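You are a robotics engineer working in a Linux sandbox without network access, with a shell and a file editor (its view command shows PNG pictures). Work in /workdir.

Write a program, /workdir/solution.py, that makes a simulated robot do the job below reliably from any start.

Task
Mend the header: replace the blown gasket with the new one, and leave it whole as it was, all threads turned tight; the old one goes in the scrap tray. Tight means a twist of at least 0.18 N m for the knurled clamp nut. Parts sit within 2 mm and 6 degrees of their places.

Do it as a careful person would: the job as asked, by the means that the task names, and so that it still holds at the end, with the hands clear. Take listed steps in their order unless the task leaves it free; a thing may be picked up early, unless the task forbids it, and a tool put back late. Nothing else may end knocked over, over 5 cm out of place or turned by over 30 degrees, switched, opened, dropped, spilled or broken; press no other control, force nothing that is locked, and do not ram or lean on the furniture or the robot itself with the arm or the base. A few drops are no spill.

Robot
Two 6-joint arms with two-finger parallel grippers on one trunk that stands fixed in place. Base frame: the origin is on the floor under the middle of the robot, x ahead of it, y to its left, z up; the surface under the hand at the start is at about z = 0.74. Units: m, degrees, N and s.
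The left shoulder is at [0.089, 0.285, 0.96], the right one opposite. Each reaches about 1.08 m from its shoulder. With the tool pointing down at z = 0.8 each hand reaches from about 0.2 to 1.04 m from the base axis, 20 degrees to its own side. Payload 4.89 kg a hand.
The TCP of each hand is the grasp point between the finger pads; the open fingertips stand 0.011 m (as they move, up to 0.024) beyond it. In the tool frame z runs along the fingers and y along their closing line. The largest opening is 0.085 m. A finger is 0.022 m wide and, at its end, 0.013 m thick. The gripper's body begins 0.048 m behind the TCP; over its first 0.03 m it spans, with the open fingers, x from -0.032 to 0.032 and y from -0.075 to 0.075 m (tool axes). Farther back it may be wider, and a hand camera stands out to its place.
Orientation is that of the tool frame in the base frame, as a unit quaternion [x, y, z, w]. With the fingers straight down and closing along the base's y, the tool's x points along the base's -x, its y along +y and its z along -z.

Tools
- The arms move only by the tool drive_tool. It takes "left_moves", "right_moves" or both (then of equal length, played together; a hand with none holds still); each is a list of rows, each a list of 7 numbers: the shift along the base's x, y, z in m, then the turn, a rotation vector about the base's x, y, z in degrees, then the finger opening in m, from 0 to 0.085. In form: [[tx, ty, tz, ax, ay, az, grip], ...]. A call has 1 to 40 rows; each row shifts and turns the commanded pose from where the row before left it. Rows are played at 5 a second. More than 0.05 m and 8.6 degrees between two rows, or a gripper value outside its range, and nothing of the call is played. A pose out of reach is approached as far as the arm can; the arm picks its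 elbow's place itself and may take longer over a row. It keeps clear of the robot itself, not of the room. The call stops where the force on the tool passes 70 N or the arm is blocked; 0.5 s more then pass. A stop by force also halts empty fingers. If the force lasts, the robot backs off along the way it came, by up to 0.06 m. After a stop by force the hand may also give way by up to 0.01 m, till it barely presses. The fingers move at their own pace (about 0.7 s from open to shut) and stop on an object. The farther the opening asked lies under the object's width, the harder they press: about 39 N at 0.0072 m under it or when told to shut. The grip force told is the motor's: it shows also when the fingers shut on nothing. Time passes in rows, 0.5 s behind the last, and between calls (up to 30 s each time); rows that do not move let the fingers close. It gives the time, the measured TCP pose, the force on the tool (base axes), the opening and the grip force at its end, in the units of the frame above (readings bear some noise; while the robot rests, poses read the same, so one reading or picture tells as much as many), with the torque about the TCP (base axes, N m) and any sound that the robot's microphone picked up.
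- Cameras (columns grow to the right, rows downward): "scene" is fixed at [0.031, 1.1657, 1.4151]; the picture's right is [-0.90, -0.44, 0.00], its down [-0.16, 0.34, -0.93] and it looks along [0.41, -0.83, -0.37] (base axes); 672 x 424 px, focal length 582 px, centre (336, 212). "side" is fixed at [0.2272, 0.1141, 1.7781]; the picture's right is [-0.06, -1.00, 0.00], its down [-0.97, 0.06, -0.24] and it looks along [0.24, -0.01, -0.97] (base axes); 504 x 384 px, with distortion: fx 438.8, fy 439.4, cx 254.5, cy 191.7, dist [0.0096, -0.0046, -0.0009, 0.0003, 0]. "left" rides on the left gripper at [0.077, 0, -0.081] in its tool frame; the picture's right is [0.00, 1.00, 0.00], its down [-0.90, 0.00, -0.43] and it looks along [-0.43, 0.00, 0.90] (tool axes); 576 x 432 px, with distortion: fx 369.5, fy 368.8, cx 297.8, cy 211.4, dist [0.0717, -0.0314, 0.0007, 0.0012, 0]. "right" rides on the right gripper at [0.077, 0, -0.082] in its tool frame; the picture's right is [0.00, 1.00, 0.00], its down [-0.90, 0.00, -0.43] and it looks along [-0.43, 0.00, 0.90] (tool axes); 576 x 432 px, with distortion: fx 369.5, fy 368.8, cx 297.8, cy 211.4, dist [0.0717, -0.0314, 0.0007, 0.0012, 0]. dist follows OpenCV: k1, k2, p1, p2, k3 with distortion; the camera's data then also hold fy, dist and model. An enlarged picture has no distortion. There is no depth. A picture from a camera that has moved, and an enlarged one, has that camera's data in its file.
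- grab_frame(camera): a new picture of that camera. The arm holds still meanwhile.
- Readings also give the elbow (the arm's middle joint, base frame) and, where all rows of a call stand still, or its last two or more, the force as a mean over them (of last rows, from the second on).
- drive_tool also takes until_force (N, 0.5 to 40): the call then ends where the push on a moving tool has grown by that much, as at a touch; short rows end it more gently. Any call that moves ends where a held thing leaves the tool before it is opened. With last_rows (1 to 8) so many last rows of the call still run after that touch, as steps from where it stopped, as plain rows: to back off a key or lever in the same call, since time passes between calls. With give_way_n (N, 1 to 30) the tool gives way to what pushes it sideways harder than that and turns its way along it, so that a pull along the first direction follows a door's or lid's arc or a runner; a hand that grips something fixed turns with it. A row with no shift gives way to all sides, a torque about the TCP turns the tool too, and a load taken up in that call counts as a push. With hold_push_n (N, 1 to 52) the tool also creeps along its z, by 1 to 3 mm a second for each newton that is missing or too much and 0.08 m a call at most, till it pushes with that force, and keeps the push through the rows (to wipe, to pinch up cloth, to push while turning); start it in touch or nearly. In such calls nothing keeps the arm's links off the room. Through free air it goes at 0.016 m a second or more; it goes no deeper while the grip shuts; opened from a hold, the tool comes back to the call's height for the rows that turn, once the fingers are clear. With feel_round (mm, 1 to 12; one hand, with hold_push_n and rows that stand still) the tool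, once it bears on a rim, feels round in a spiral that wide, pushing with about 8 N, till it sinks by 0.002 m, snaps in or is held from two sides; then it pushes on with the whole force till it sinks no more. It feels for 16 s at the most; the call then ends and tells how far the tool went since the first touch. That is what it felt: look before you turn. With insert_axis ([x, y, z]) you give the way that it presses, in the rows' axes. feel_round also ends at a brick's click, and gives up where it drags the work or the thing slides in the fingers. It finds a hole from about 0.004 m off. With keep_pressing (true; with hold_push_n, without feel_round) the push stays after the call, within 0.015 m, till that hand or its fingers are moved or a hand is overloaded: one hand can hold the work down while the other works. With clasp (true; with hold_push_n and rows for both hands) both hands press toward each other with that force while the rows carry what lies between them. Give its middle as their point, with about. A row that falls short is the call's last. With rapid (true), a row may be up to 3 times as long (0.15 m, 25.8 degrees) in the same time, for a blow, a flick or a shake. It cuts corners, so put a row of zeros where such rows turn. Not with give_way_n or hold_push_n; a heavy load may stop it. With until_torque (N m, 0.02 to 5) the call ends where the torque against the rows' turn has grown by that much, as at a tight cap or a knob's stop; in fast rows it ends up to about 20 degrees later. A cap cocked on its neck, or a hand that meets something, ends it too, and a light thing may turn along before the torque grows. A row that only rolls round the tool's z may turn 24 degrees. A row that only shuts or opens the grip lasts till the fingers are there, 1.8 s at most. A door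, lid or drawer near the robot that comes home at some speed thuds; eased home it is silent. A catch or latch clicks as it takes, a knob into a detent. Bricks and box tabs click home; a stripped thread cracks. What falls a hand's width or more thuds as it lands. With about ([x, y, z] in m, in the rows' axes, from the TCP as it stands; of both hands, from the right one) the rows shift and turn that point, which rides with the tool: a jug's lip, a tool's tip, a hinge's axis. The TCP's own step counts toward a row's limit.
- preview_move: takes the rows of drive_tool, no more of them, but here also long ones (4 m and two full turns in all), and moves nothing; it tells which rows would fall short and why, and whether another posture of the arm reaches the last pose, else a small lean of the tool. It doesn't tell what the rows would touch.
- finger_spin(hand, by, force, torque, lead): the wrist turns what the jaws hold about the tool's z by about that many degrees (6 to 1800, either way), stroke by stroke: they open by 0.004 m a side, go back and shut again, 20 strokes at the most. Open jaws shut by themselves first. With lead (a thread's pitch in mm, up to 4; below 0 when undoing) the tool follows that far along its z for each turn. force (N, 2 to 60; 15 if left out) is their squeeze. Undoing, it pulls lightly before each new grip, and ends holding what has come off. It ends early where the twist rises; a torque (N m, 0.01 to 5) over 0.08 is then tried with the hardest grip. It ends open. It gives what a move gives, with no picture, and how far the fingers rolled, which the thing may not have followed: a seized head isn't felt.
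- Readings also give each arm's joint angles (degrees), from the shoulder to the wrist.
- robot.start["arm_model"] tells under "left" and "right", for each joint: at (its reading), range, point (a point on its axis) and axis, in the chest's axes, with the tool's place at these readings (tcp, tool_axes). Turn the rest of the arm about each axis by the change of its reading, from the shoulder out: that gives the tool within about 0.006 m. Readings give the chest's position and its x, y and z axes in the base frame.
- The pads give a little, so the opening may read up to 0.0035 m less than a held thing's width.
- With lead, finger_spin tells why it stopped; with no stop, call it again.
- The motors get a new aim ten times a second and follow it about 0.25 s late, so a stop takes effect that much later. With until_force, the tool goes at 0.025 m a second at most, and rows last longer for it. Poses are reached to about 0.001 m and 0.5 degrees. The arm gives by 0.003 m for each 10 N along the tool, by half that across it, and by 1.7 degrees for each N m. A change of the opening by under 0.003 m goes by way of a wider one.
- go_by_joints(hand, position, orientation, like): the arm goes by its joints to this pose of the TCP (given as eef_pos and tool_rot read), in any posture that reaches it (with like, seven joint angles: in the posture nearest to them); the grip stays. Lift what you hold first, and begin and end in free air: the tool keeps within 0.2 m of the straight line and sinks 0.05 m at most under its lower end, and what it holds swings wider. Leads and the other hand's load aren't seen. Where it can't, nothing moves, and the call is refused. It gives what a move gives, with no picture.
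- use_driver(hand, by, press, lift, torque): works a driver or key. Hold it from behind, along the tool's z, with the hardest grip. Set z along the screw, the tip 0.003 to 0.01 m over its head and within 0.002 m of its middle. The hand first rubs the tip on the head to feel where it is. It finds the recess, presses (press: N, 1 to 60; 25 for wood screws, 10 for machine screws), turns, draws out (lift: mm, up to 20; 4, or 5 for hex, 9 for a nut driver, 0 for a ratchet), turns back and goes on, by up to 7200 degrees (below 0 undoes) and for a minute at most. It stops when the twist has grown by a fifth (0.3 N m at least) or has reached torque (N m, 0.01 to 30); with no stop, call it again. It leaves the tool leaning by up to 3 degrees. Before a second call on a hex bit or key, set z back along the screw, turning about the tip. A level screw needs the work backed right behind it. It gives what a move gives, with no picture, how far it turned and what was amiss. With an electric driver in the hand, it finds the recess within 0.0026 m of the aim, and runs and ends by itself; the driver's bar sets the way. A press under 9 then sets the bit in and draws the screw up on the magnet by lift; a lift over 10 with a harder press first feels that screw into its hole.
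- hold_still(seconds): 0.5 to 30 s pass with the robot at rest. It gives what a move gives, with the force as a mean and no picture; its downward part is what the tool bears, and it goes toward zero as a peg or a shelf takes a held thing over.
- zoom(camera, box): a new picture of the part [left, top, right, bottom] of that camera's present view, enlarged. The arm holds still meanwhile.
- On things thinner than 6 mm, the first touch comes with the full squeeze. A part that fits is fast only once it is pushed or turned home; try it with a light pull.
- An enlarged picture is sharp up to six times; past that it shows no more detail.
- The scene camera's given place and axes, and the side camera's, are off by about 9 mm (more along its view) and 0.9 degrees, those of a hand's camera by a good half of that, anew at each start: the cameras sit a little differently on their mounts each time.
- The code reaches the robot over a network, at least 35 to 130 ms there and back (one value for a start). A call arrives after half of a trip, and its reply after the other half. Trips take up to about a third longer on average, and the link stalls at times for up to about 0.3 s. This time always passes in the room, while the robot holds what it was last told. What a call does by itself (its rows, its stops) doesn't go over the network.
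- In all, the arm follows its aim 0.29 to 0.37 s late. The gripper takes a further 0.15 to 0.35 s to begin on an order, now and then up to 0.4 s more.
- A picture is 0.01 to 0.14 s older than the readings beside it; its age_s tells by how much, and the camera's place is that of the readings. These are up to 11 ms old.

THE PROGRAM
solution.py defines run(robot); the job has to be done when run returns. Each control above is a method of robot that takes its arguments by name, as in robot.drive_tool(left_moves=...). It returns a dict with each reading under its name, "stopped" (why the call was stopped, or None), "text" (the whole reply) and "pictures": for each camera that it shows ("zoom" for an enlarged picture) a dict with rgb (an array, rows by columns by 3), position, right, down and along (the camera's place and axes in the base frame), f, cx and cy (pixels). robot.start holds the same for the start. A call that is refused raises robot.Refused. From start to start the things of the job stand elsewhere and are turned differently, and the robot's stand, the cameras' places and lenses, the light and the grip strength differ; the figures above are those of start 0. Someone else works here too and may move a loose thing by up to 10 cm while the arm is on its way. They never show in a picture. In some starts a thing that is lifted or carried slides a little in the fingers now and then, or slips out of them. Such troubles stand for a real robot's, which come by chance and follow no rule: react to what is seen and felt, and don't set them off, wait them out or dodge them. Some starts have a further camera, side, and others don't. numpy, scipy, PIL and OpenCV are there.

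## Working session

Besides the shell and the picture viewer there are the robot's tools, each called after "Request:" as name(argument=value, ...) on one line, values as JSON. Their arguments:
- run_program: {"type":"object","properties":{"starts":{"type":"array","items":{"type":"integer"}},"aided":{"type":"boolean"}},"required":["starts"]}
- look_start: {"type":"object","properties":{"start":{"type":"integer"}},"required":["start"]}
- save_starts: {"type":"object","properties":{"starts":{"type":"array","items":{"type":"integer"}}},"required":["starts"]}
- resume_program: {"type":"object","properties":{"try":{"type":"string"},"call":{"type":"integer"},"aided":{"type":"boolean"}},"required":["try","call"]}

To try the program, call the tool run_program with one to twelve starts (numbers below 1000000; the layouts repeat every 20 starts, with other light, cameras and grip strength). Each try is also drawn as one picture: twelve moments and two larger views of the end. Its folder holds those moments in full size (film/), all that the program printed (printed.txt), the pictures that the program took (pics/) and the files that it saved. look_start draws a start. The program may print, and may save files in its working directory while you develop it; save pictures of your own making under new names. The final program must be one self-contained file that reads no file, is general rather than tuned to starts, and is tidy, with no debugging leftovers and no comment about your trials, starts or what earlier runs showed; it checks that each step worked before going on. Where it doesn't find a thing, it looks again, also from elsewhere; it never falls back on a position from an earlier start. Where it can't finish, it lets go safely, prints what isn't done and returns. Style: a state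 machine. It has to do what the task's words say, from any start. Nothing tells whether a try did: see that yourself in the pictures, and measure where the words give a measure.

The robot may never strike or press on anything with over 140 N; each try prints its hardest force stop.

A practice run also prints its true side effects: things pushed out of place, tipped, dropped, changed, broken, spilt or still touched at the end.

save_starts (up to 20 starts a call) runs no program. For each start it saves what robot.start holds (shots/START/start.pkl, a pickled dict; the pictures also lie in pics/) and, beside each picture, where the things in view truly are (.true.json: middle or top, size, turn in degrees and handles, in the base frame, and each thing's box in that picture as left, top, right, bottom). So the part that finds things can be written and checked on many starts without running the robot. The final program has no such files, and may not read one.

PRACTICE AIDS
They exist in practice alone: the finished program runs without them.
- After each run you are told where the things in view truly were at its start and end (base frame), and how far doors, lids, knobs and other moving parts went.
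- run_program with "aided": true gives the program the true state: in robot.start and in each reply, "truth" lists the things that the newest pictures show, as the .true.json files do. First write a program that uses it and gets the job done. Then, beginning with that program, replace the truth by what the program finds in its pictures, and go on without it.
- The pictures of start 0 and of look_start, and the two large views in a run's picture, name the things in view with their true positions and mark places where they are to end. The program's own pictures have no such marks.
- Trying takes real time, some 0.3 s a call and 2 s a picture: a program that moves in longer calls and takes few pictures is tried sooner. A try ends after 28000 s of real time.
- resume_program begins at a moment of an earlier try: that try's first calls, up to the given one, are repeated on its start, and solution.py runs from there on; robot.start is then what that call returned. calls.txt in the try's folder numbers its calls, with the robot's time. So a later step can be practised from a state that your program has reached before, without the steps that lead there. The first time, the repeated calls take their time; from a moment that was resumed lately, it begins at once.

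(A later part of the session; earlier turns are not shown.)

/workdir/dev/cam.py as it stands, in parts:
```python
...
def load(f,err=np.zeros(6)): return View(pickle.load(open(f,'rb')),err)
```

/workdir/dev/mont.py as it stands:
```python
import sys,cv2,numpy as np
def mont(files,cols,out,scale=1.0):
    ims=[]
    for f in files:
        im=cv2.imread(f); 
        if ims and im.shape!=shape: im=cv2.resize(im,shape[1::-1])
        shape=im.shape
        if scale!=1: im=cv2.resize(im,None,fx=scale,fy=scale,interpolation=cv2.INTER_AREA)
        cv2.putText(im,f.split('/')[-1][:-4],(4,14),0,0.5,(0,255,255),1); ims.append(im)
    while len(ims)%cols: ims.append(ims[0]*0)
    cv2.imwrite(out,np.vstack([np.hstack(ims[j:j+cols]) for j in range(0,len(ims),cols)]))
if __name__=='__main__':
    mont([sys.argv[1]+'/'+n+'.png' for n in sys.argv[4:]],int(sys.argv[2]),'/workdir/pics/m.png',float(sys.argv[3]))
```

Request:
resume_program(try="009_start0", call=191, aided=true)

```text
start 0: the program ran to its end; ended at 654 s after 152 calls; force stops 0; side effects: none; picture: runs/011_start0/film.png
truly, at the start (base frame, m): new gasket middle [0.512, -0.073, 0.759], turned -107.0 degrees; header casting middle [0.556, 0.125, 0.788], turned -90.0 degrees; clamp yoke middle [0.527, 0.125, 0.798], turned -90.0 degrees; knurled clamp nut middle [0.527, 0.16, 0.823], turned -90.0 degrees; knurled clamp nut middle [0.527, 0.09, 0.823], turned -90.0 degrees; blown gasket middle [0.527, 0.125, 0.771], turned -90.0 degrees; scrap tray top [0.395, -0.066, 0.744], turned -93.0 degrees; whistle lever middle [0.433, -0.259, 0.764], turned -90.0 degrees; gasket rest middle [0.512, -0.073, 0.749], turned -107.0 degrees; valve spring middle [0.363, -0.21, 0.759], turned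 -90.0 degrees; steel ball middle [0.363, -0.26, 0.761], turned -90.0 degrees; scrap tray middle [0.395, -0.066, 0.751], turned -93.0 degrees; valve plunger middle [0.363, -0.315, 0.763], turned -90.0 degrees; acorn nut middle [0.439, -0.363, 0.763], turned -90.0 degrees; whistle leaflet middle [0.731, -0.385, 0.873], turned -90.0 degrees; wet header leaflet middle [0.731, 0.055, 0.873], turned -90.0 degrees
truly, at the end (base frame, m): new gasket middle [0.527, 0.125, 0.771], turned -90.0 degrees; header casting middle [0.556, 0.124, 0.788], turned -90.0 degrees; clamp yoke middle [0.527, 0.126, 0.798], turned -90.0 degrees; knurled clamp nut middle [0.527, 0.16, 0.823], turned -142.0 degrees; knurled clamp nut middle [0.527, 0.09, 0.823], turned 117.0 degrees; blown gasket middle [0.396, -0.066, 0.745], turned -93.0 degrees; scrap tray top [0.395, -0.066, 0.744], turned -93.0 degrees; gasket rest middle [0.512, -0.073, 0.749], turned -107.0 degrees; scrap tray middle [0.395, -0.066, 0.751], turned -93.0 degrees; wet header leaflet middle [0.731, 0.055, 0.873], turned -90.0 degrees; whistle bell middle [0.433, -0.485, 0.773], turned -90.0 degrees; spacer sleeve middle [0.433, -0.42, 0.771], turned -90.0 degrees; valve bonnet middle [0.363, -0.435, 0.768], turned -90.0 degrees; acorn nut middle [0.439, -0.363, 0.763], turned -90.0 degrees; copper washer middle [0.363, -0.5, 0.759], turned -90.0 degrees; pivot pin middle [0.36, -0.37, 0.761], turned -90.0 degrees

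on stud t 560.5 pos [0.5262, 0.1601, 0.852] e [-0.6 -0.8  0. ] yaw 130.0 [ 0.3 -0.2 -0.4] F [2.4, 2.1, 0.0]  T [0.01, -0.05, -0.03] open 0.0251 gf 31.1 stopped in row 11 (left hand): the force on the tool changed by as muc 
[([0.527, 0.16, 0.833], 145.0, 0), ([0.527, 0.09, 0.823], 117.0, 0)]
pressed t 561.4 pos [0.5262, 0.1601, 0.852] e [-0.6 -0.8  0.8] yaw 130.0 [ 0.3 -0.2 -0.4] F [2.4, 1.1, -0.8]  T [0.03, -0.02, 0.02] open 0.0251 gf 31.3  
stroke 0 t 564.7 pos [0.5263, 0.1597, 0.8503] e [-0.5 -1.2  0.1] yaw -170.0 [ 0.2  0.1 -0.2] F [0.0, 0.8, -0.3]  T [0.01, 0.0, 0.04] open 0.0251 gf 31.3  
[([0.527, 0.16, 0.83], -155.0, 0), ([0.527, 0.09, 0.823], 117.0, 0)]
stroke 1 t 573.0 pos [0.5271, 0.16, 0.8492] e [ 0.3 -0.9  0.1] yaw -170.0 [ 0.2  0.2 -0.2] F [3.0, 2.6, 2.4]  T [0.0, 0.06, 0.04] open 0.0251 gf 38.3  
[([0.527, 0.16, 0.829], -96.0, 0), ([0.527, 0.09, 0.823], 117.0, 0)]
stroke 2 t 581.4 pos [0.5266, 0.1597, 0.8481] e [-0.2 -1.2  0. ] yaw -170.0 [ 0.3  0.4 -0.2] F [0.7, 0.8, -0.3]  T [0.0, -0.02, 0.03] open 0.0251 gf 31.0  
[([0.527, 0.16, 0.828], -36.0, 0), ([0.527, 0.09, 0.823], 117.0, 0)]
stroke 3 t 590.1 pos [0.5271, 0.1599, 0.8474] e [ 0.3 -1.   0.4] yaw -170.0 [ 0.3  0.3 -0.4] F [1.0, 5.6, 2.6]  T [-0.04, 0.02, 0.0] open 0.0251 gf 38.3  
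[([0.527, 0.16, 0.827], 24.0, 0), ([0.527, 0.09, 0.823], 117.0, 0)]
stroke 4 t 598.7 pos [0.5271, 0.16, 0.8455] e [ 0.3 -0.9 -0.5] yaw -170.0 [ 0.3  0.  -0. ] F [2.6, 1.9, 2.2]  T [0.02, 0.07, 0.02] open 0.0251 gf 31.1  
[([0.527, 0.16, 0.826], 84.0, 0), ([0.527, 0.09, 0.823], 117.0, 0)]
stroke 5 t 607.7 pos [0.5269, 0.1599, 0.8451] e [ 0.1 -1.   0.1] yaw -170.0 [ 0.2  0.1 -0.1] F [1.9, 1.6, 2.9]  T [0.07, 0.07, 0.01] open 0.0251 gf 38.7  
[([0.527, 0.16, 0.825], 144.0, 0), ([0.527, 0.09, 0.823], 117.0, 0)]
stroke 6 t 616.1 pos [0.5268, 0.1598, 0.8431] e [ 0.  -1.1 -0.8] yaw -170.0 [ 0.1  0.2 -0.4] F [1.8, 0.5, 1.0]  T [0.03, 0.07, 0.03] open 0.0251 gf 30.5  
[([0.527, 0.16, 0.824], -156.0, 0), ([0.527, 0.09, 0.823], 117.0, 0)]
t: 649.0 | left_eef_pos: [0.5267, 0.1602, 0.8421] | left_tool_rot: [0.316, 0.949, 0.0, 0.003] | left_wrist_force: [-0.5, 0.0, -0.1] | left_mean force: [-0.02, 0.0, 0.03] | left_ft_torque: [0.02, 0.01, 0.0] | left_opening: 0.0383 | left_grasp_force: 0.1 | left_joint angles: [14.6, 19.1, 0.0, 116.0, 135.4, 90.0, -22.2] | fingers rolled: 322.0 | strokes: 4 | stopped: the twist at the wrist rose to the torque asked for
[([0.527, 0.16, 0.823], -142.0, 0), ([0.527, 0.09, 0.823], 117.0, 0)]
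```

```bash
cd /workdir && cut -c1-230 runs/011_start0/printed.txt | head -190
```

```text
over t 356.5 pos [0.5263, 0.1234, 0.8489] e [-0.4 -1.9 -0.2] yaw 90.0 [ 0.3 -0.3 -0.2] F [1.0, 0.4, -0.4]  T [0.02, 0.01, 0.0] open 0.044 gf 30.2  
[([0.526, 0.124, 0.835], -90.0, 1)]
down t 358.4 pos [0.5268, 0.1237, 0.8373] e [ 0.1 -1.6 -0.7] yaw 90.0 [ 0.3 -0.3 -0.2] F [0.3, -0.1, -0.8]  T [-0.01, 0.03, -0.01] open 0.044 gf 30.1  
[([0.527, 0.124, 0.823], -90.0, 1)]
down t 361.2 pos [0.5275, 0.1241, 0.8193] e [ 0.8 -1.2 -0.7] yaw 90.0 [ 0.3 -0.3 -0.2] F [0.1, 0.2, 0.4]  T [0.06, 0.01, 0.02] open 0.044 gf 30.6  
[([0.528, 0.125, 0.805], -90.0, 1)]
down t 364.0 pos [0.5271, 0.1251, 0.7993] e [ 0.4 -0.2 -0.7] yaw 90.0 [ 0.3 -0.3 -0.2] F [0.4, 0.1, -0.5]  T [0.01, 0.0, -0.03] open 0.044 gf 30.7  
[([0.527, 0.126, 0.785], -90.0, 1)]
down t 366.4 pos [0.5271, 0.1247, 0.7861] e [ 0.4 -0.6  0. ] yaw 90.0 [ 0.3 -0.2 -0.2] F [-0.5, 0.1, 0.2]  T [-0.01, 0.02, 0.02] open 0.044 gf 30.6 stopped in row 9 (left hand): the force on the tool changed by as much 
[([0.527, 0.125, 0.771], -90.0, 1)]
[([0.527, 0.125, 0.771], -90.0, 0)]
casting t 380.3 pos [0.5201, -0.1866, 0.7867] e [ 0.6 -1.1  1.3] yaw 90.0 [ 0.3 -0.2 -0.2] F [-1.1, -0.3, 0.0] [-0.97, 0.2, 0.49] T [-0.01, 0.01, -0.02] open 0.0281 gf 35.0  
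over t 386.8 pos [0.5264, 0.1251, 0.8809] e [-0.5 -1.3  1.3] yaw 90.0 [ 0.3 -0.2 -0.1] F [-0.5, 0.7, -3.0]  T [0.03, 0.04, -0.03] open 0.0281 gf 35.0  
[([0.556, 0.123, 0.85], -90.0, 0)]
down t 389.6 pos [0.5275, 0.1255, 0.8607] e [ 0.6 -0.9  0.7] yaw 90.0 [ 0.5 -0.2 -0.2] F [-1.2, 1.8, -2.2]  T [0.06, -0.01, 0.0] open 0.0281 gf 34.5  
[([0.557, 0.124, 0.83], -90.0, 2)]
down t 392.6 pos [0.5269, 0.1248, 0.8407] e [-0.  -1.6  0.7] yaw 90.0 [ 0.2 -0.3 -0.2] F [1.8, 0.0, -2.7]  T [0.0, 0.02, -0.02] open 0.0281 gf 34.9  
[([0.556, 0.124, 0.81], -90.0, 4)]
down t 396.1 pos [0.5272, 0.1259, 0.8194] e [ 0.3 -0.5  0. ] yaw 90.0 [ 0.4 -0.2 -0.1] F [0.7, 3.4, -3.3]  T [0.11, 0.02, 0.0] open 0.0281 gf 34.3 stopped in row 14 (left hand): the force on the tool changed by as muc 
[([0.556, 0.124, 0.789], -90.0, 0)]
[([0.556, 0.124, 0.788], -90.0, 0)]
yoke t 409.4 pos [0.4088, 0.1727, 0.787] e [ 0.  -1.5  1.2] yaw 90.0 [-0.2 -0.3 -0.2] F [0.3, -0.3, -0.2] [0.0, -0.05, 0.32] T [0.06, -0.01, 0.0] open 0.0238 gf 35.6  
over t 416.1 pos [0.5272, 0.126, 0.8804] e [ 0.6 -1.5 -0.2] yaw 90.0 [-0.2 -0.3 -0.2] F [0.1, 0.8, -3.1]  T [-0.01, 0.01, 0.0] open 0.0238 gf 35.2  
[([0.527, 0.125, 0.851], -90.0, 0)]
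down t 419.1 pos [0.5273, 0.1258, 0.8599] e [ 0.7 -1.7 -0.1] yaw 90.0 [-0.  -0.3 -0.2] F [-0.5, 0.8, -1.1]  T [0.04, 0.02, 0.01] open 0.0238 gf 35.5  
[([0.527, 0.125, 0.83], -90.0, 0)]
down t 422.1 pos [0.5264, 0.1259, 0.8402] e [-0.2 -1.6  0.2] yaw 90.0 [-0.  -0.3 -0.2] F [0.6, 0.2, -1.2]  T [0.0, -0.03, 0.0] open 0.0238 gf 35.8  
[([0.526, 0.125, 0.81], -90.0, 0)]
down t 424.8 pos [0.5273, 0.1263, 0.8287] e [ 0.7 -1.2  0. ] yaw 90.0 [-0.  -0.3 -0.2] F [0.4, 0.5, -2.3]  T [0.01, 0.01, -0.03] open 0.0238 gf 35.3 stopped in row 10 (left hand): the force on the tool changed by as muc 
[([0.527, 0.126, 0.799], -90.0, 0)]
[([0.527, 0.126, 0.798], -90.0, 0)]
nut t 439.6 pos [0.4184, 0.0601, 0.7669] e [-0.7 -1.6  0.7] yaw -0.0 [-0.3 -0.1 -0.6] F [0.4, -0.3, 0.6] [0.03, 0.09, -0.09] T [-0.05, 0.01, 0.04] open 0.0254 gf 38.2  
over t 446.2 pos [0.5271, 0.0891, 0.8613] e [ 0.  -1.   1.3] yaw 130.0 [ 0.1 -0.  -0.4] F [0.7, -0.8, -0.6]  T [0.0, -0.01, 0.01] open 0.0254 gf 38.4  
[([0.37, 0.06, 0.748], 15.0, 0), ([0.527, 0.089, 0.842], 145.0, 0)]
on stud t 449.8 pos [0.5272, 0.0898, 0.8494] e [ 0.1 -0.3  0. ] yaw 130.0 [ 0.2  0.1 -0.4] F [-0.1, 0.7, -0.9]  T [0.07, -0.01, 0.03] open 0.0254 gf 37.6 stopped in row 14 (left hand): the force on the tool changed by as muc 
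[([0.37, 0.06, 0.748], 15.0, 0), ([0.527, 0.09, 0.83], 145.0, 0)]
pressed t 450.6 pos [0.5272, 0.0898, 0.8494] e [ 0.1 -0.3  0.8] yaw 130.0 [ 0.4  0.1 -0.4] F [-1.5, 2.4, 0.2]  T [0.02, 0.01, 0.01] open 0.0254 gf 38.0  
stroke 0 t 454.0 pos [0.5272, 0.09, 0.8485] e [ 0.1 -0.1  0.9] yaw -170.0 [ 0.1  0.1 -0.1] F [1.1, 3.2, 2.9]  T [-0.04, 0.04, 0.03] open 0.0254 gf 38.7  
[([0.37, 0.06, 0.748], 15.0, 0), ([0.527, 0.09, 0.829], -154.0, 0)]
stroke 1 t 463.0 pos [0.5278, 0.0902, 0.8468] e [0.7 0.1 0.3] yaw -170.0 [ 0.3  0.  -0.4] F [1.5, 5.6, 2.3]  T [0.05, -0.15, -0.02] open 0.0254 gf 39.1  
[([0.37, 0.06, 0.748], 15.0, 0), ([0.527, 0.09, 0.828], -94.0, 0)]
stroke 2 t 471.8 pos [0.528, 0.0899, 0.8456] e [ 0.9 -0.2  0.1] yaw -170.0 [ 0.4 -0.2 -0.2] F [3.5, 4.9, 2.0]  T [0.0, -0.16, 0.01] open 0.0254 gf 31.2  
[([0.37, 0.06, 0.748], 15.0, 0), ([0.527, 0.09, 0.827], -35.0, 0)]
stroke 3 t 481.0 pos [0.5285, 0.0901, 0.844] e [ 1.4 -0.  -0.4] yaw -170.0 [ 0.4 -0.1 -0.6] F [-0.3, 2.4, 2.6]  T [0.06, -0.18, 0.01] open 0.0254 gf 38.3  
[([0.37, 0.06, 0.748], 15.0, 0), ([0.527, 0.09, 0.826], 25.0, 0)]
stroke 4 t 489.4 pos [0.5281, 0.0901, 0.8426] e [ 1.  -0.  -0.8] yaw -170.0 [ 0.4 -0.2 -0.2] F [2.5, 4.3, -0.1]  T [0.06, -0.22, 0.02] open 0.0254 gf 31.1  
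[([0.37, 0.06, 0.748], 15.0, 0), ([0.527, 0.09, 0.825], 85.0, 0)]
stroke 5 t 498.2 pos [0.5278, 0.0899, 0.8418] e [ 0.7 -0.2 -0.6] yaw -170.0 [ 0.5  0.  -0.4] F [1.2, 4.8, 2.3]  T [0.06, -0.18, 0.02] open 0.0254 gf 31.2  
[([0.37, 0.06, 0.748], 15.0, 0), ([0.527, 0.09, 0.824], 145.0, 0)]
stroke 6 t 507.6 pos [0.528, 0.09, 0.8395] e [ 0.9 -0.1 -1.8] yaw -170.0 [ 0.2 -0.2 -0.2] F [5.1, 5.0, 0.4]  T [-0.02, -0.01, -0.01] open 0.0254 gf 38.8  
[([0.37, 0.06, 0.748], 15.0, 0), ([0.527, 0.09, 0.823], -156.0, 0)]
creep t 514.0 pos [0.5275, 0.089, 0.8398] e [ 0.4 -1.1 -1.5] yaw 126.0 [ 0.3 -0.  -0. ] F [3.0, 1.5, 0.5]  T [-0.01, 0.04, 0.01] open 0.0254 gf 31.5  
creep t 515.0 pos [0.5274, 0.0889, 0.8398] e [ 0.3 -1.2 -1.5] yaw 122.0 [ 0.3 -0.  -0.2] F [3.1, 1.1, 0.2]  T [-0.01, 0.03, 0.03] open 0.0254 gf 31.3  
creep t 515.9 pos [0.5274, 0.0889, 0.8398] e [ 0.3 -1.2 -1.5] yaw 118.0 [ 0.4 -0.1 -0. ] F [2.7, 0.4, 0.2]  T [0.01, 0.01, 0.02] open 0.0254 gf 31.2  
creep t 516.8 pos [0.5273, 0.0889, 0.8398] e [ 0.2 -1.2 -1.5] yaw 114.0 [ 0.3 -0.  -0.2] F [3.3, 1.2, -0.7]  T [-0.03, 0.02, 0.04] open 0.0254 gf 31.3  
creep t 517.7 pos [0.5272, 0.0889, 0.8398] e [ 0.1 -1.2 -1.5] yaw 110.0 [ 0.2 -0.1 -0. ] F [3.3, 0.9, 0.1]  T [-0.03, 0.03, 0.03] open 0.0254 gf 31.2  
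creep t 518.6 pos [0.5271, 0.0888, 0.8398] e [ 0.  -1.3 -1.4] yaw 106.0 [ 0.2 -0.1 -0.2] F [2.8, 0.4, -0.5]  T [0.04, 0.0, -0.02] open 0.0254 gf 31.4  
creep t 519.6 pos [0.5271, 0.0888, 0.8398] e [ 0.  -1.3 -1.4] yaw 102.0 [ 0.2 -0.1 -0.2] F [4.0, 1.4, 0.0]  T [0.0, 0.02, 0.01] open 0.0254 gf 31.3  
creep t 520.5 pos [0.5271, 0.0888, 0.8398] e [ 0.  -1.3 -1.4] yaw 98.0 [ 0.2 -0.2 -0.1] F [0.6, -0.9, -0.6]  T [0.01, -0.01, -0.01] open 0.0254 gf 31.2  
creep t 521.4 pos [0.527, 0.0888, 0.8397] e [-0.1 -1.3 -1.5] yaw 94.0 [ 0.3 -0.2 -0.3] F [2.6, 0.3, -0.2]  T [0.01, 0.04, -0.02] open 0.0254 gf 31.9  
creep t 522.3 pos [0.527, 0.0888, 0.8397] e [-0.1 -1.3 -1.5] yaw 90.0 [ 0.2 -0.2 -0.3] F [0.2, 1.0, -0.1]  T [0.0, -0.01, 0.03] open 0.0254 gf 31.1  
creep t 523.3 pos [0.5269, 0.0888, 0.8397] e [-0.2 -1.3 -1.5] yaw 86.0 [ 0.2 -0.2 -0.2] F [1.1, 3.3, -0.3]  T [-0.02, 0.05, -0.01] open 0.0254 gf 31.2  
creep t 524.2 pos [0.5268, 0.0888, 0.8397] e [-0.3 -1.3 -1.5] yaw 82.0 [ 0.2 -0.3 -0.1] F [2.7, 1.6, 0.2]  T [-0.01, 0.03, 0.05] open 0.0254 gf 31.2  
creep t 525.0 pos [0.5267, 0.0888, 0.8397] e [-0.4 -1.3 -1.4] yaw 78.0 [ 0.1 -0.2 -0.1] F [-2.5, 3.9, 1.7]  T [-0.08, -0.05, 0.01] open 0.0254 gf 31.2  
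creep t 526.0 pos [0.5266, 0.0888, 0.8397] e [-0.5 -1.3 -1.4] yaw 74.0 [ 0.1 -0.2 -0.1] F [-1.2, 0.4, 0.8]  T [0.03, -0.02, 0.07] open 0.0254 gf 31.5  
creep t 526.9 pos [0.5266, 0.0889, 0.8397] e [-0.5 -1.2 -1.4] yaw 70.0 [ 0.1 -0.2 -0.4] F [0.1, 0.0, 0.3]  T [-0.01, -0.02, 0.06] open 0.0254 gf 31.3  
creep t 527.8 pos [0.5266, 0.0891, 0.8397] e [-0.5 -1.  -1.4] yaw 66.0 [ 0.2 -0.4  0. ] F [-1.2, 3.2, 0.3]  T [-0.06, -0.04, 0.13] open 0.0254 gf 30.9  
creep t 528.7 pos [0.5265, 0.0891, 0.8396] e [-0.6 -1.  -1.5] yaw 62.0 [ 0.1 -0.5  0. ] F [0.4, 0.3, -0.9]  T [0.0, -0.01, 0.12] open 0.0254 gf 32.0  
creep t 529.6 pos [0.5264, 0.0892, 0.8396] e [-0.7 -0.9 -1.5] yaw 58.0 [ 0.1 -0.5  0.2] F [-1.3, 1.2, 0.2]  T [0.02, 0.01, 0.13] open 0.0254 gf 31.2  
creep t 530.5 pos [0.5264, 0.0892, 0.8396] e [-0.7 -0.9 -1.5] yaw 54.0 [ 0.2 -0.3  0.3] F [-2.4, 3.5, 2.9]  T [0.02, -0.03, 0.18] open 0.0254 gf 31.6  
creep t 531.4 pos [0.5263, 0.0891, 0.8396] e [-0.8 -1.  -1.4] yaw 50.0 [ 0.1 -0.3  0.2] F [-0.9, 2.7, 0.4]  T [0.06, 0.0, 0.21] open 0.0254 gf 31.5  
creep t 532.5 pos [0.5262, 0.0891, 0.8395] e [-0.9 -1.  -1.5] yaw 46.0 [ 0.  -0.1  0.1] F [-4.0, 1.4, 0.7]  T [0.18, 0.1, 0.18] open 0.0254 gf 31.3  
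creep t 533.4 pos [0.5262, 0.0892, 0.8395] e [-0.9 -0.9 -1.5] yaw 42.0 [0.1 0.1 0.3] F [-5.1, 2.7, 1.0]  T [-0.04, 0.02, 0.3] open 0.0254 gf 31.9  
creep t 534.4 pos [0.5262, 0.0894, 0.8394] e [-0.9 -0.7 -1.6] yaw 38.0 [-0.1 -0.   0.5] F [-4.9, 2.1, 0.5]  T [-0.01, -0.02, 0.35] open 0.0254 gf 31.3  
still t 535.5 pos [0.5262, 0.0894, 0.8394] e [-0.9 -0.7 -1.6] yaw 38.0 [-0.1  0.1  0.2] F [-4.6, 2.1, 1.2] [-4.07, 1.97, 1.08] T [-0.11, -0.06, 0.2] open 0.0254 gf 31.6  
still t 536.6 pos [0.5263, 0.0894, 0.8394] e [-0.8 -0.7 -1.6] yaw 38.0 [-0.   0.1  0.1] F [-3.7, 0.8, 0.5] [-4.04, 2.1, 1.01] T [0.03, 0.18, 0.18] open 0.0254 gf 31.7  
still t 537.6 pos [0.5263, 0.0894, 0.8394] e [-0.8 -0.7 -1.6] yaw 38.0 [-0.   0.1  0. ] F [-5.2, 2.4, 1.5] [-4.24, 2.12, 1.21] T [0.07, 0.17, 0.14] open 0.0254 gf 31.2  
[([0.37, 0.06, 0.748], 15.0, 0), ([0.527, 0.09, 0.823], 117.0, 0)]
nut t 550.6 pos [0.3702, 0.0597, 0.7676] e [-0.2 -1.7 -1.2] yaw 0.0 [-0.2  0.  -0.1] F [-0.3, 0.7, 0.5] [0.15, -0.13, 0.11] T [0.04, 0.02, -0.01] open 0.0251 gf 32.1  
over t 557.5 pos [0.5266, 0.1596, 0.8608] e [-0.2 -1.3 -1.5] yaw 130.0 [ 0.1 -0.  -0.4] F [-0.1, -0.5, -0.2]  T [-0.01, 0.02, 0.04] open 0.0251 gf 31.6  
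[([0.527, 0.159, 0.841], 145.0, 0), ([0.527, 0.09, 0.823], 117.0, 0)]
on stud t 560.5 pos [0.5262, 0.1601, 0.852] e [-0.6 -0.8  0. ] yaw 130.0 [ 0.3 -0.2 -0.4] F [2.4, 2.1, 0.0]  T [0.01, -0.05, -0.03] open 0.0251 gf 31.1 stopped in row 11 (left hand): the force on the tool changed by as muc 
[([0.527, 0.16, 0.833], 145.0, 0), ([0.527, 0.09, 0.823], 117.0, 0)]
pressed t 561.4 pos [0.5262, 0.1601, 0.852] e [-0.6 -0.8  0.8] yaw 130.0 [ 0.3 -0.2 -0.4] F [2.4, 1.1, -0.8]  T [0.03, -0.02, 0.02] open 0.0251 gf 31.3  
stroke 0 t 564.7 pos [0.5263, 0.1597, 0.8503] e [-0.5 -1.2  0.1] yaw -170.0 [ 0.2  0.1 -0.2] F [0.0, 0.8, -0.3]  T [0.01, 0.0, 0.04] open 0.0251 gf 31.3  
[([0.527, 0.16, 0.83], -155.0, 0), ([0.527, 0.09, 0.823], 117.0, 0)]
stroke 1 t 573.0 pos [0.5271, 0.16, 0.8492] e [ 0.3 -0.9  0.1] yaw -170.0 [ 0.2  0.2 -0.2] F [3.0, 2.6, 2.4]  T [0.0, 0.06, 0.04] open 0.0251 gf 38.3  
[([0.527, 0.16, 0.829], -96.0, 0), ([0.527, 0.09, 0.823], 117.0, 0)]
stroke 2 t 581.4 pos [0.5266, 0.1597, 0.8481] e [-0.2 -1.2  0. ] yaw -170.0 [ 0.3  0.4 -0.2] F [0.7, 0.8, -0.3]  T [0.0, -0.02, 0.03] open 0.0251 gf 31.0  
[([0.527, 0.16, 0.828], -36.0, 0), ([0.527, 0.09, 0.823], 117.0, 0)]
stroke 3 t 590.1 pos [0.5271, 0.1599, 0.8474] e [ 0.3 -1.   0.4] yaw -170.0 [ 0.3  0.3 -0.4] F [1.0, 5.6, 2.6]  T [-0.04, 0.02, 0.0] open 0.0251 gf 38.3  
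[([0.527, 0.16, 0.827], 24.0, 0), ([0.527, 0.09, 0.823], 117.0, 0)]
stroke 4 t 598.7 pos [0.5271, 0.16, 0.8455] e [ 0.3 -0.9 -0.5] yaw -170.0 [ 0.3  0.  -0. ] F [2.6, 1.9, 2.2]  T [0.02, 0.07, 0.02] open 0.0251 gf 31.1  
[([0.527, 0.16, 0.826], 84.0, 0), ([0.527, 0.09, 0.823], 117.0, 0)]
stroke 5 t 607.7 pos [0.5269, 0.1599, 0.8451] e [ 0.1 -1.   0.1] yaw -170.0 [ 0.2  0.1 -0.1] F [1.9, 1.6, 2.9]  T [0.07, 0.07, 0.01] open 0.0251 gf 38.7  
[([0.527, 0.16, 0.825], 144.0, 0), ([0.527, 0.09, 0.823], 117.0, 0)]
stroke 6 t 616.1 pos [0.5268, 0.1598, 0.8431] e [ 0.  -1.1 -0.8] yaw -170.0 [ 0.1  0.2 -0.4] F [1.8, 0.5, 1.0]  T [0.03, 0.07, 0.03] open 0.0251 gf 30.5  
[([0.527, 0.16, 0.824], -156.0, 0), ([0.527, 0.09, 0.823], 117.0, 0)]
t: 649.0 | left_eef_pos: [0.5267, 0.1602, 0.8421] | left_tool_rot: [0.316, 0.949, 0.0, 0.003] | left_wrist_force: [-0.5, 0.0, -0.1] | left_mean force: [-0.02, 0.0, 0.03] | left_ft_torque: [0.02, 0.01, 0.0] | left_opening: 0.0383 |
[([0.527, 0.16, 0.823], -142.0, 0), ([0.527, 0.09, 0.823], 117.0, 0)]
```

View /workdir/runs/011_start0/film.png

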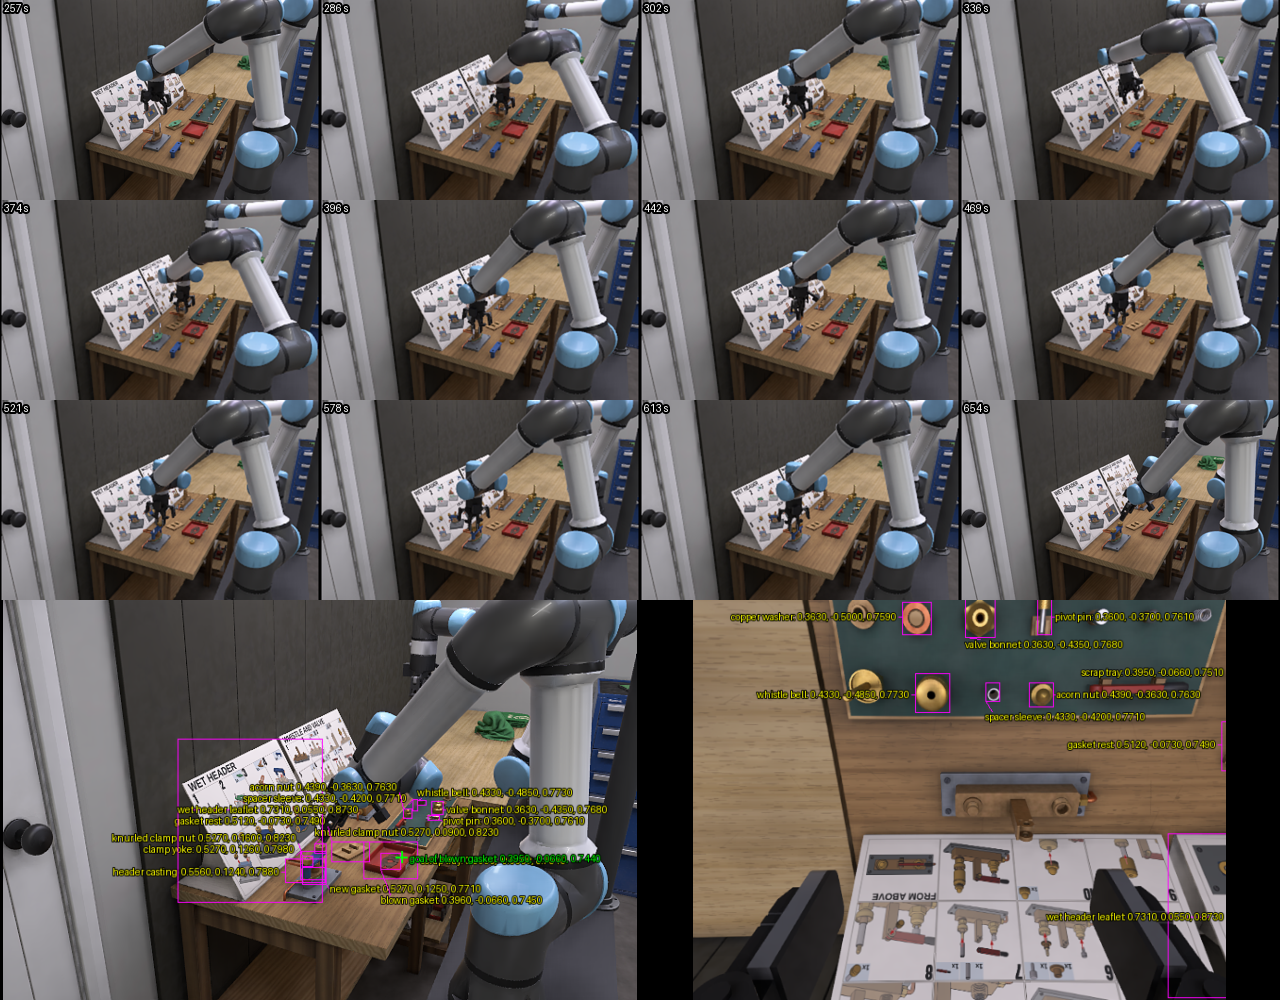

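```bash
cd /workdir && ls runs/011_start0/*.png | xargs -n1 basename | tr '\n' ' ' && python3 dev/mont.py runs/011_start0 3 1.0 gd838 gd800 gasket_on casting_over cd840 casting_on yoke_over yoke_on nut_over
```

```text
casting_on.png casting_over.png cd810.png cd840.png cd860.png end.png film.png gasket_on.png gd780.png gd800.png gd820.png gd838.png nut_over.png yd820.png yd840.png yd860.png yoke_on.png yoke_over.png 
```

View /workdir/pics/m.png

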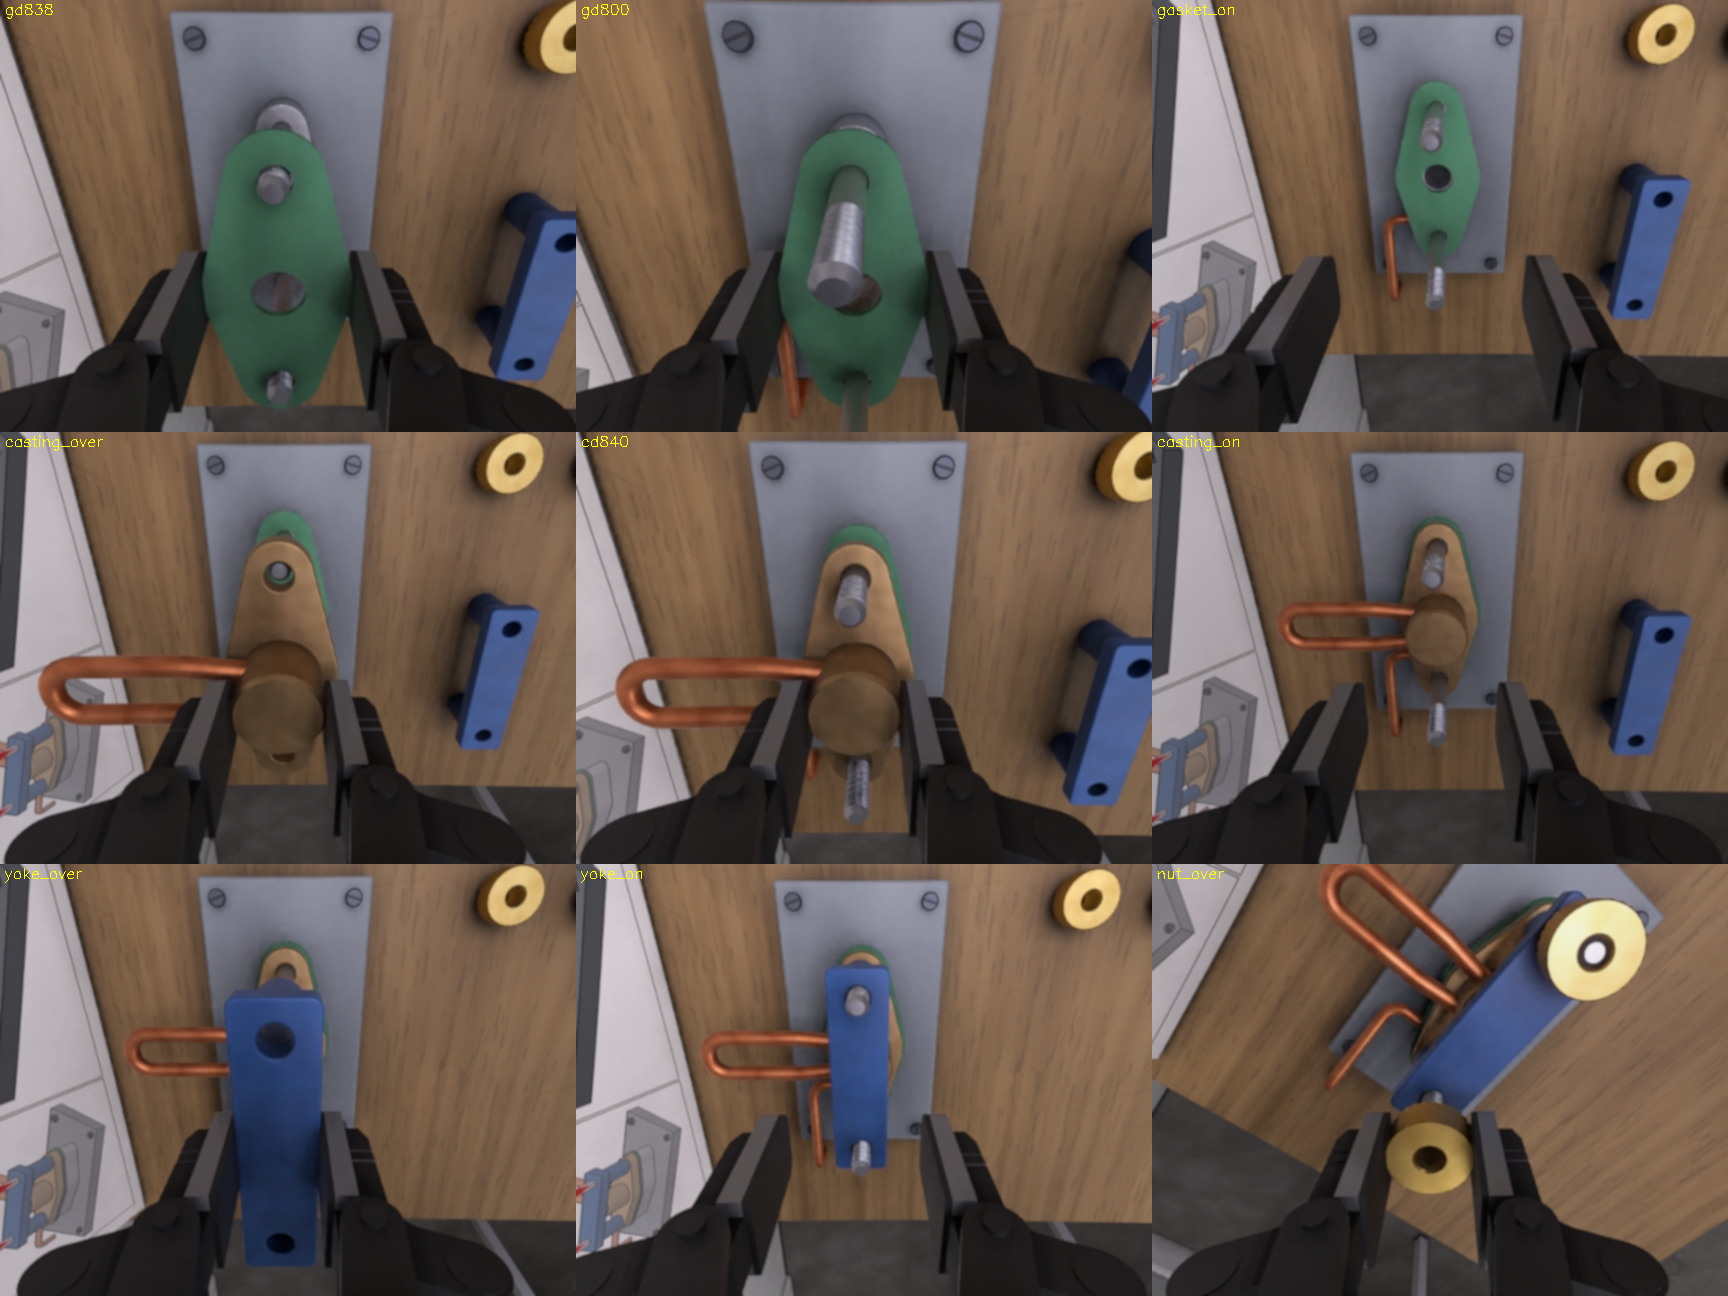

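```bash
cd /workdir && python3 - <<'E'
import pickle,json,glob,numpy as np
for s in range(20):
    T={}
    for f in glob.glob(f'shots/{s}/pics/*.true.json')+glob.glob(f'shots/{s}/*.true.json'):
        d=json.load(open(f))
        L=d if isinstance(d,list) else d.get('things',d)
        for t in L:
            k=[k for k in ('centre','middle') if k in t]
            if k: T[t['name']]=(t[k[0]],t.get('yaw'))
    st=pickle.load(open(f'shots/{s}/start.pkl','rb'))
    H=np.array(T['clamp yoke'][0]) if 'clamp yoke' in T else np.zeros(3)
    f=lambda n: (np.round(np.array(T[n][0])[:2]-H[:2],3).tolist(),T[n][1]) if n in T else None
    print(s,H,'rest',f('new gasket'),'tray',f('scrap tray'),'L',np.round(st['left_eef_pos'],2),'R',np.round(st['right_eef_pos'],2),list(st['pictures']))
print(json.dumps(d)[:900])
E
```

```text
0 [0.527 0.125 0.798] rest ([-0.015, -0.198], -107.0) tray ([-0.132, -0.191], -93.0) L [0.69 0.42 1.07] R [ 0.53 -0.17  1.07] ['scene', 'right', 'left', 'side']
1 [0.427 0.075 0.798] rest ([0.044, -0.195], -86.0) tray ([-0.125, -0.096], -76.0) L [0.54 0.26 1.09] R [ 0.54 -0.14  1.05] ['scene', 'right', 'left', 'side']
2 [0.527 0.125 0.798] rest ([0.052, -0.22], -90.0) tray ([-0.1, -0.156], -95.0) L [0.51 0.36 1.02] R [ 0.55 -0.11  1.1 ] ['scene', 'right', 'left', 'side']
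3 [0.527 0.125 0.798] rest ([-0.087, -0.108], -84.0) tray ([-0.137, 0.063], -94.0) L [0.55 0.47 1.08] R [ 0.55 -0.09  1.04] ['scene', 'right', 'left', 'side']
4 [0.627 0.075 0.798] rest ([0.006, -0.218], -93.0) tray ([-0.125, -0.113], 85.0) L [0.56 0.3  1.08] R [ 0.52 -0.22  1.05] ['scene', 'right', 'left', 'side']
5 [0.627 0.075 0.798] rest ([-0.027, -0.159], -107.0) tray None L [0.6  0.32 1.06] R [ 0.68 -0.26  1.03] ['scene', 'right', 'left', 'side']
6 [0.577 0.175 0.798] rest ([-0.015, -0.188], -97.0) tray ([-0.119, -0.122], -91.0) L [0.53 0.38 1.04] R [ 0.62 -0.13  1.04] ['scene', 'right', 'left', 'side']
7 [0.527 0.025 0.798] rest ([0.009, -0.204], -98.0) tray ([-0.134, -0.193], -72.0) L [0.61 0.21 1.08] R [ 0.57 -0.25  1.07] ['scene', 'right', 'left', 'side']
8 [0.527 0.075 0.798] rest ([0.039, -0.181], -99.0) tray ([-0.11, -0.152], -81.0) L [0.64 0.38 1.03] R [ 0.53 -0.19  1.05] ['scene', 'right', 'left', 'side']
9 [0.427 0.075 0.798] rest ([-0.029, -0.21], -84.0) tray None L [0.62 0.28 1.1 ] R [ 0.63 -0.18  1.08] ['scene', 'right', 'left', 'side']
10 [0.527 0.175 0.798] rest ([-0.017, -0.153], -104.0) tray ([-0.151, -0.171], -86.0) L [0.6  0.42 1.07] R [ 0.56 -0.04  1.09] ['scene', 'right', 'left', 'side']
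11 [0.427 0.075 0.798] rest ([0.022, -0.166], -95.0) tray None L [0.51 0.23 1.08] R [ 0.68 -0.24  1.03] ['scene', 'right', 'left', 'side']
12 [0.877 0.125 0.798] rest ([0.023, -0.194], -74.0) tray ([-0.142, -0.112], -109.0) L [0.66 0.32 1.09] R [ 0.55 -0.12  1.07] ['scene', 'right', 'left', 'side']
13 [0.427 0.075 0.798] rest ([0.038, -0.148], -74.0) tray ([-0.101, -0.198], -86.0) L [0.6  0.34 1.12] R [ 0.64 -0.17  1.03] ['scene', 'right', 'left', 'side']
14 [0.477 0.125 0.798] rest ([0.028, -0.201], -86.0) tray None L [0.64 0.46 1.06] R [ 0.61 -0.19  1.04] ['scene', 'right', 'left', 'side']
15 [0.427 0.075 0.798] rest ([0.005, -0.205], -113.0) tray ([-0.136, -0.127], -107.0) L [0.67 0.36 1.03] R [ 0.54 -0.16  1.07] ['scene', 'right', 'left', 'side']
16 [0.527 0.025 0.798] rest ([0.051, -0.143], -100.0) tray ([-0.117, -0.142], -113.0) L [0.58 0.24 1.1 ] R [ 0.62 -0.23  1.06] ['scene', 'right', 'left', 'side']
17 [0.527 0.125 0.798] rest ([-0.013, -0.212], -80.0) tray ([-0.138, -0.173], -103.0) L [0.62 0.47 1.04] R [ 0.55 -0.12  1.04] ['scene', 'right', 'left', 'side']
18 [0.427 0.175 0.798] rest ([0.013, -0.151], -101.0) tray ([-0.111, -0.174], -83.0) L [0.6  0.51 1.04] R [0.47 0.01 1.12] ['scene', 'right', 'left', 'side']
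19 [0.477 0.075 0.798] rest ([0.034, -0.199], -70.0) tray None L [0.57 0.25 1.06] R [ 0.66 -0.27  1.07] ['scene', 'right', 'left', 'side']
{"time_s": 0.0, "things": [{"name": "new gasket", "centre": [0.511, -0.124, 0.759], "size": [0.096, 0.044, 0.002], "yaw": -70.0, "tilt": 0, "foot_top_z": [0.758, 0.76]}, {"name": "header casting", "centre": [0.506, 0.075, 0.788], "size": [0.092, 0.098, 0.033], "yaw": -90.0, "tilt": 0, "foot_top_z": [0.772, 0.805], "box": [55, -11, 148, 111]}, {"name": "clamp yoke", "centre": [0.477, 0.075, 0.798], "size": [0.092, 0.024, 0.034], "yaw": -90.0, "tilt": 0, "foot_top_z": [0.781, 0.815], "box": [17, -3, 140, 34]}, {"name": "knurled clamp nut", "centre": [0.477, 0.11, 0.823], "size": [0.026, 0.026, 0.016], "yaw": -90.0, "tilt": 0, "foot_top_z": [0.815, 0.831], "box": [83, -6, 126, 35]}, {"name": "knurled clamp nut", "centre": [0.477, 0.04, 0.823], "size": [0.026, 0.026, 0.016], "yaw": -90.0, "tilt": 0, "foot_top_z": [0.815, 0.831], "box": [-4, -7, 32, 34]}, {"name": "blown gasket", "centre": [0
```

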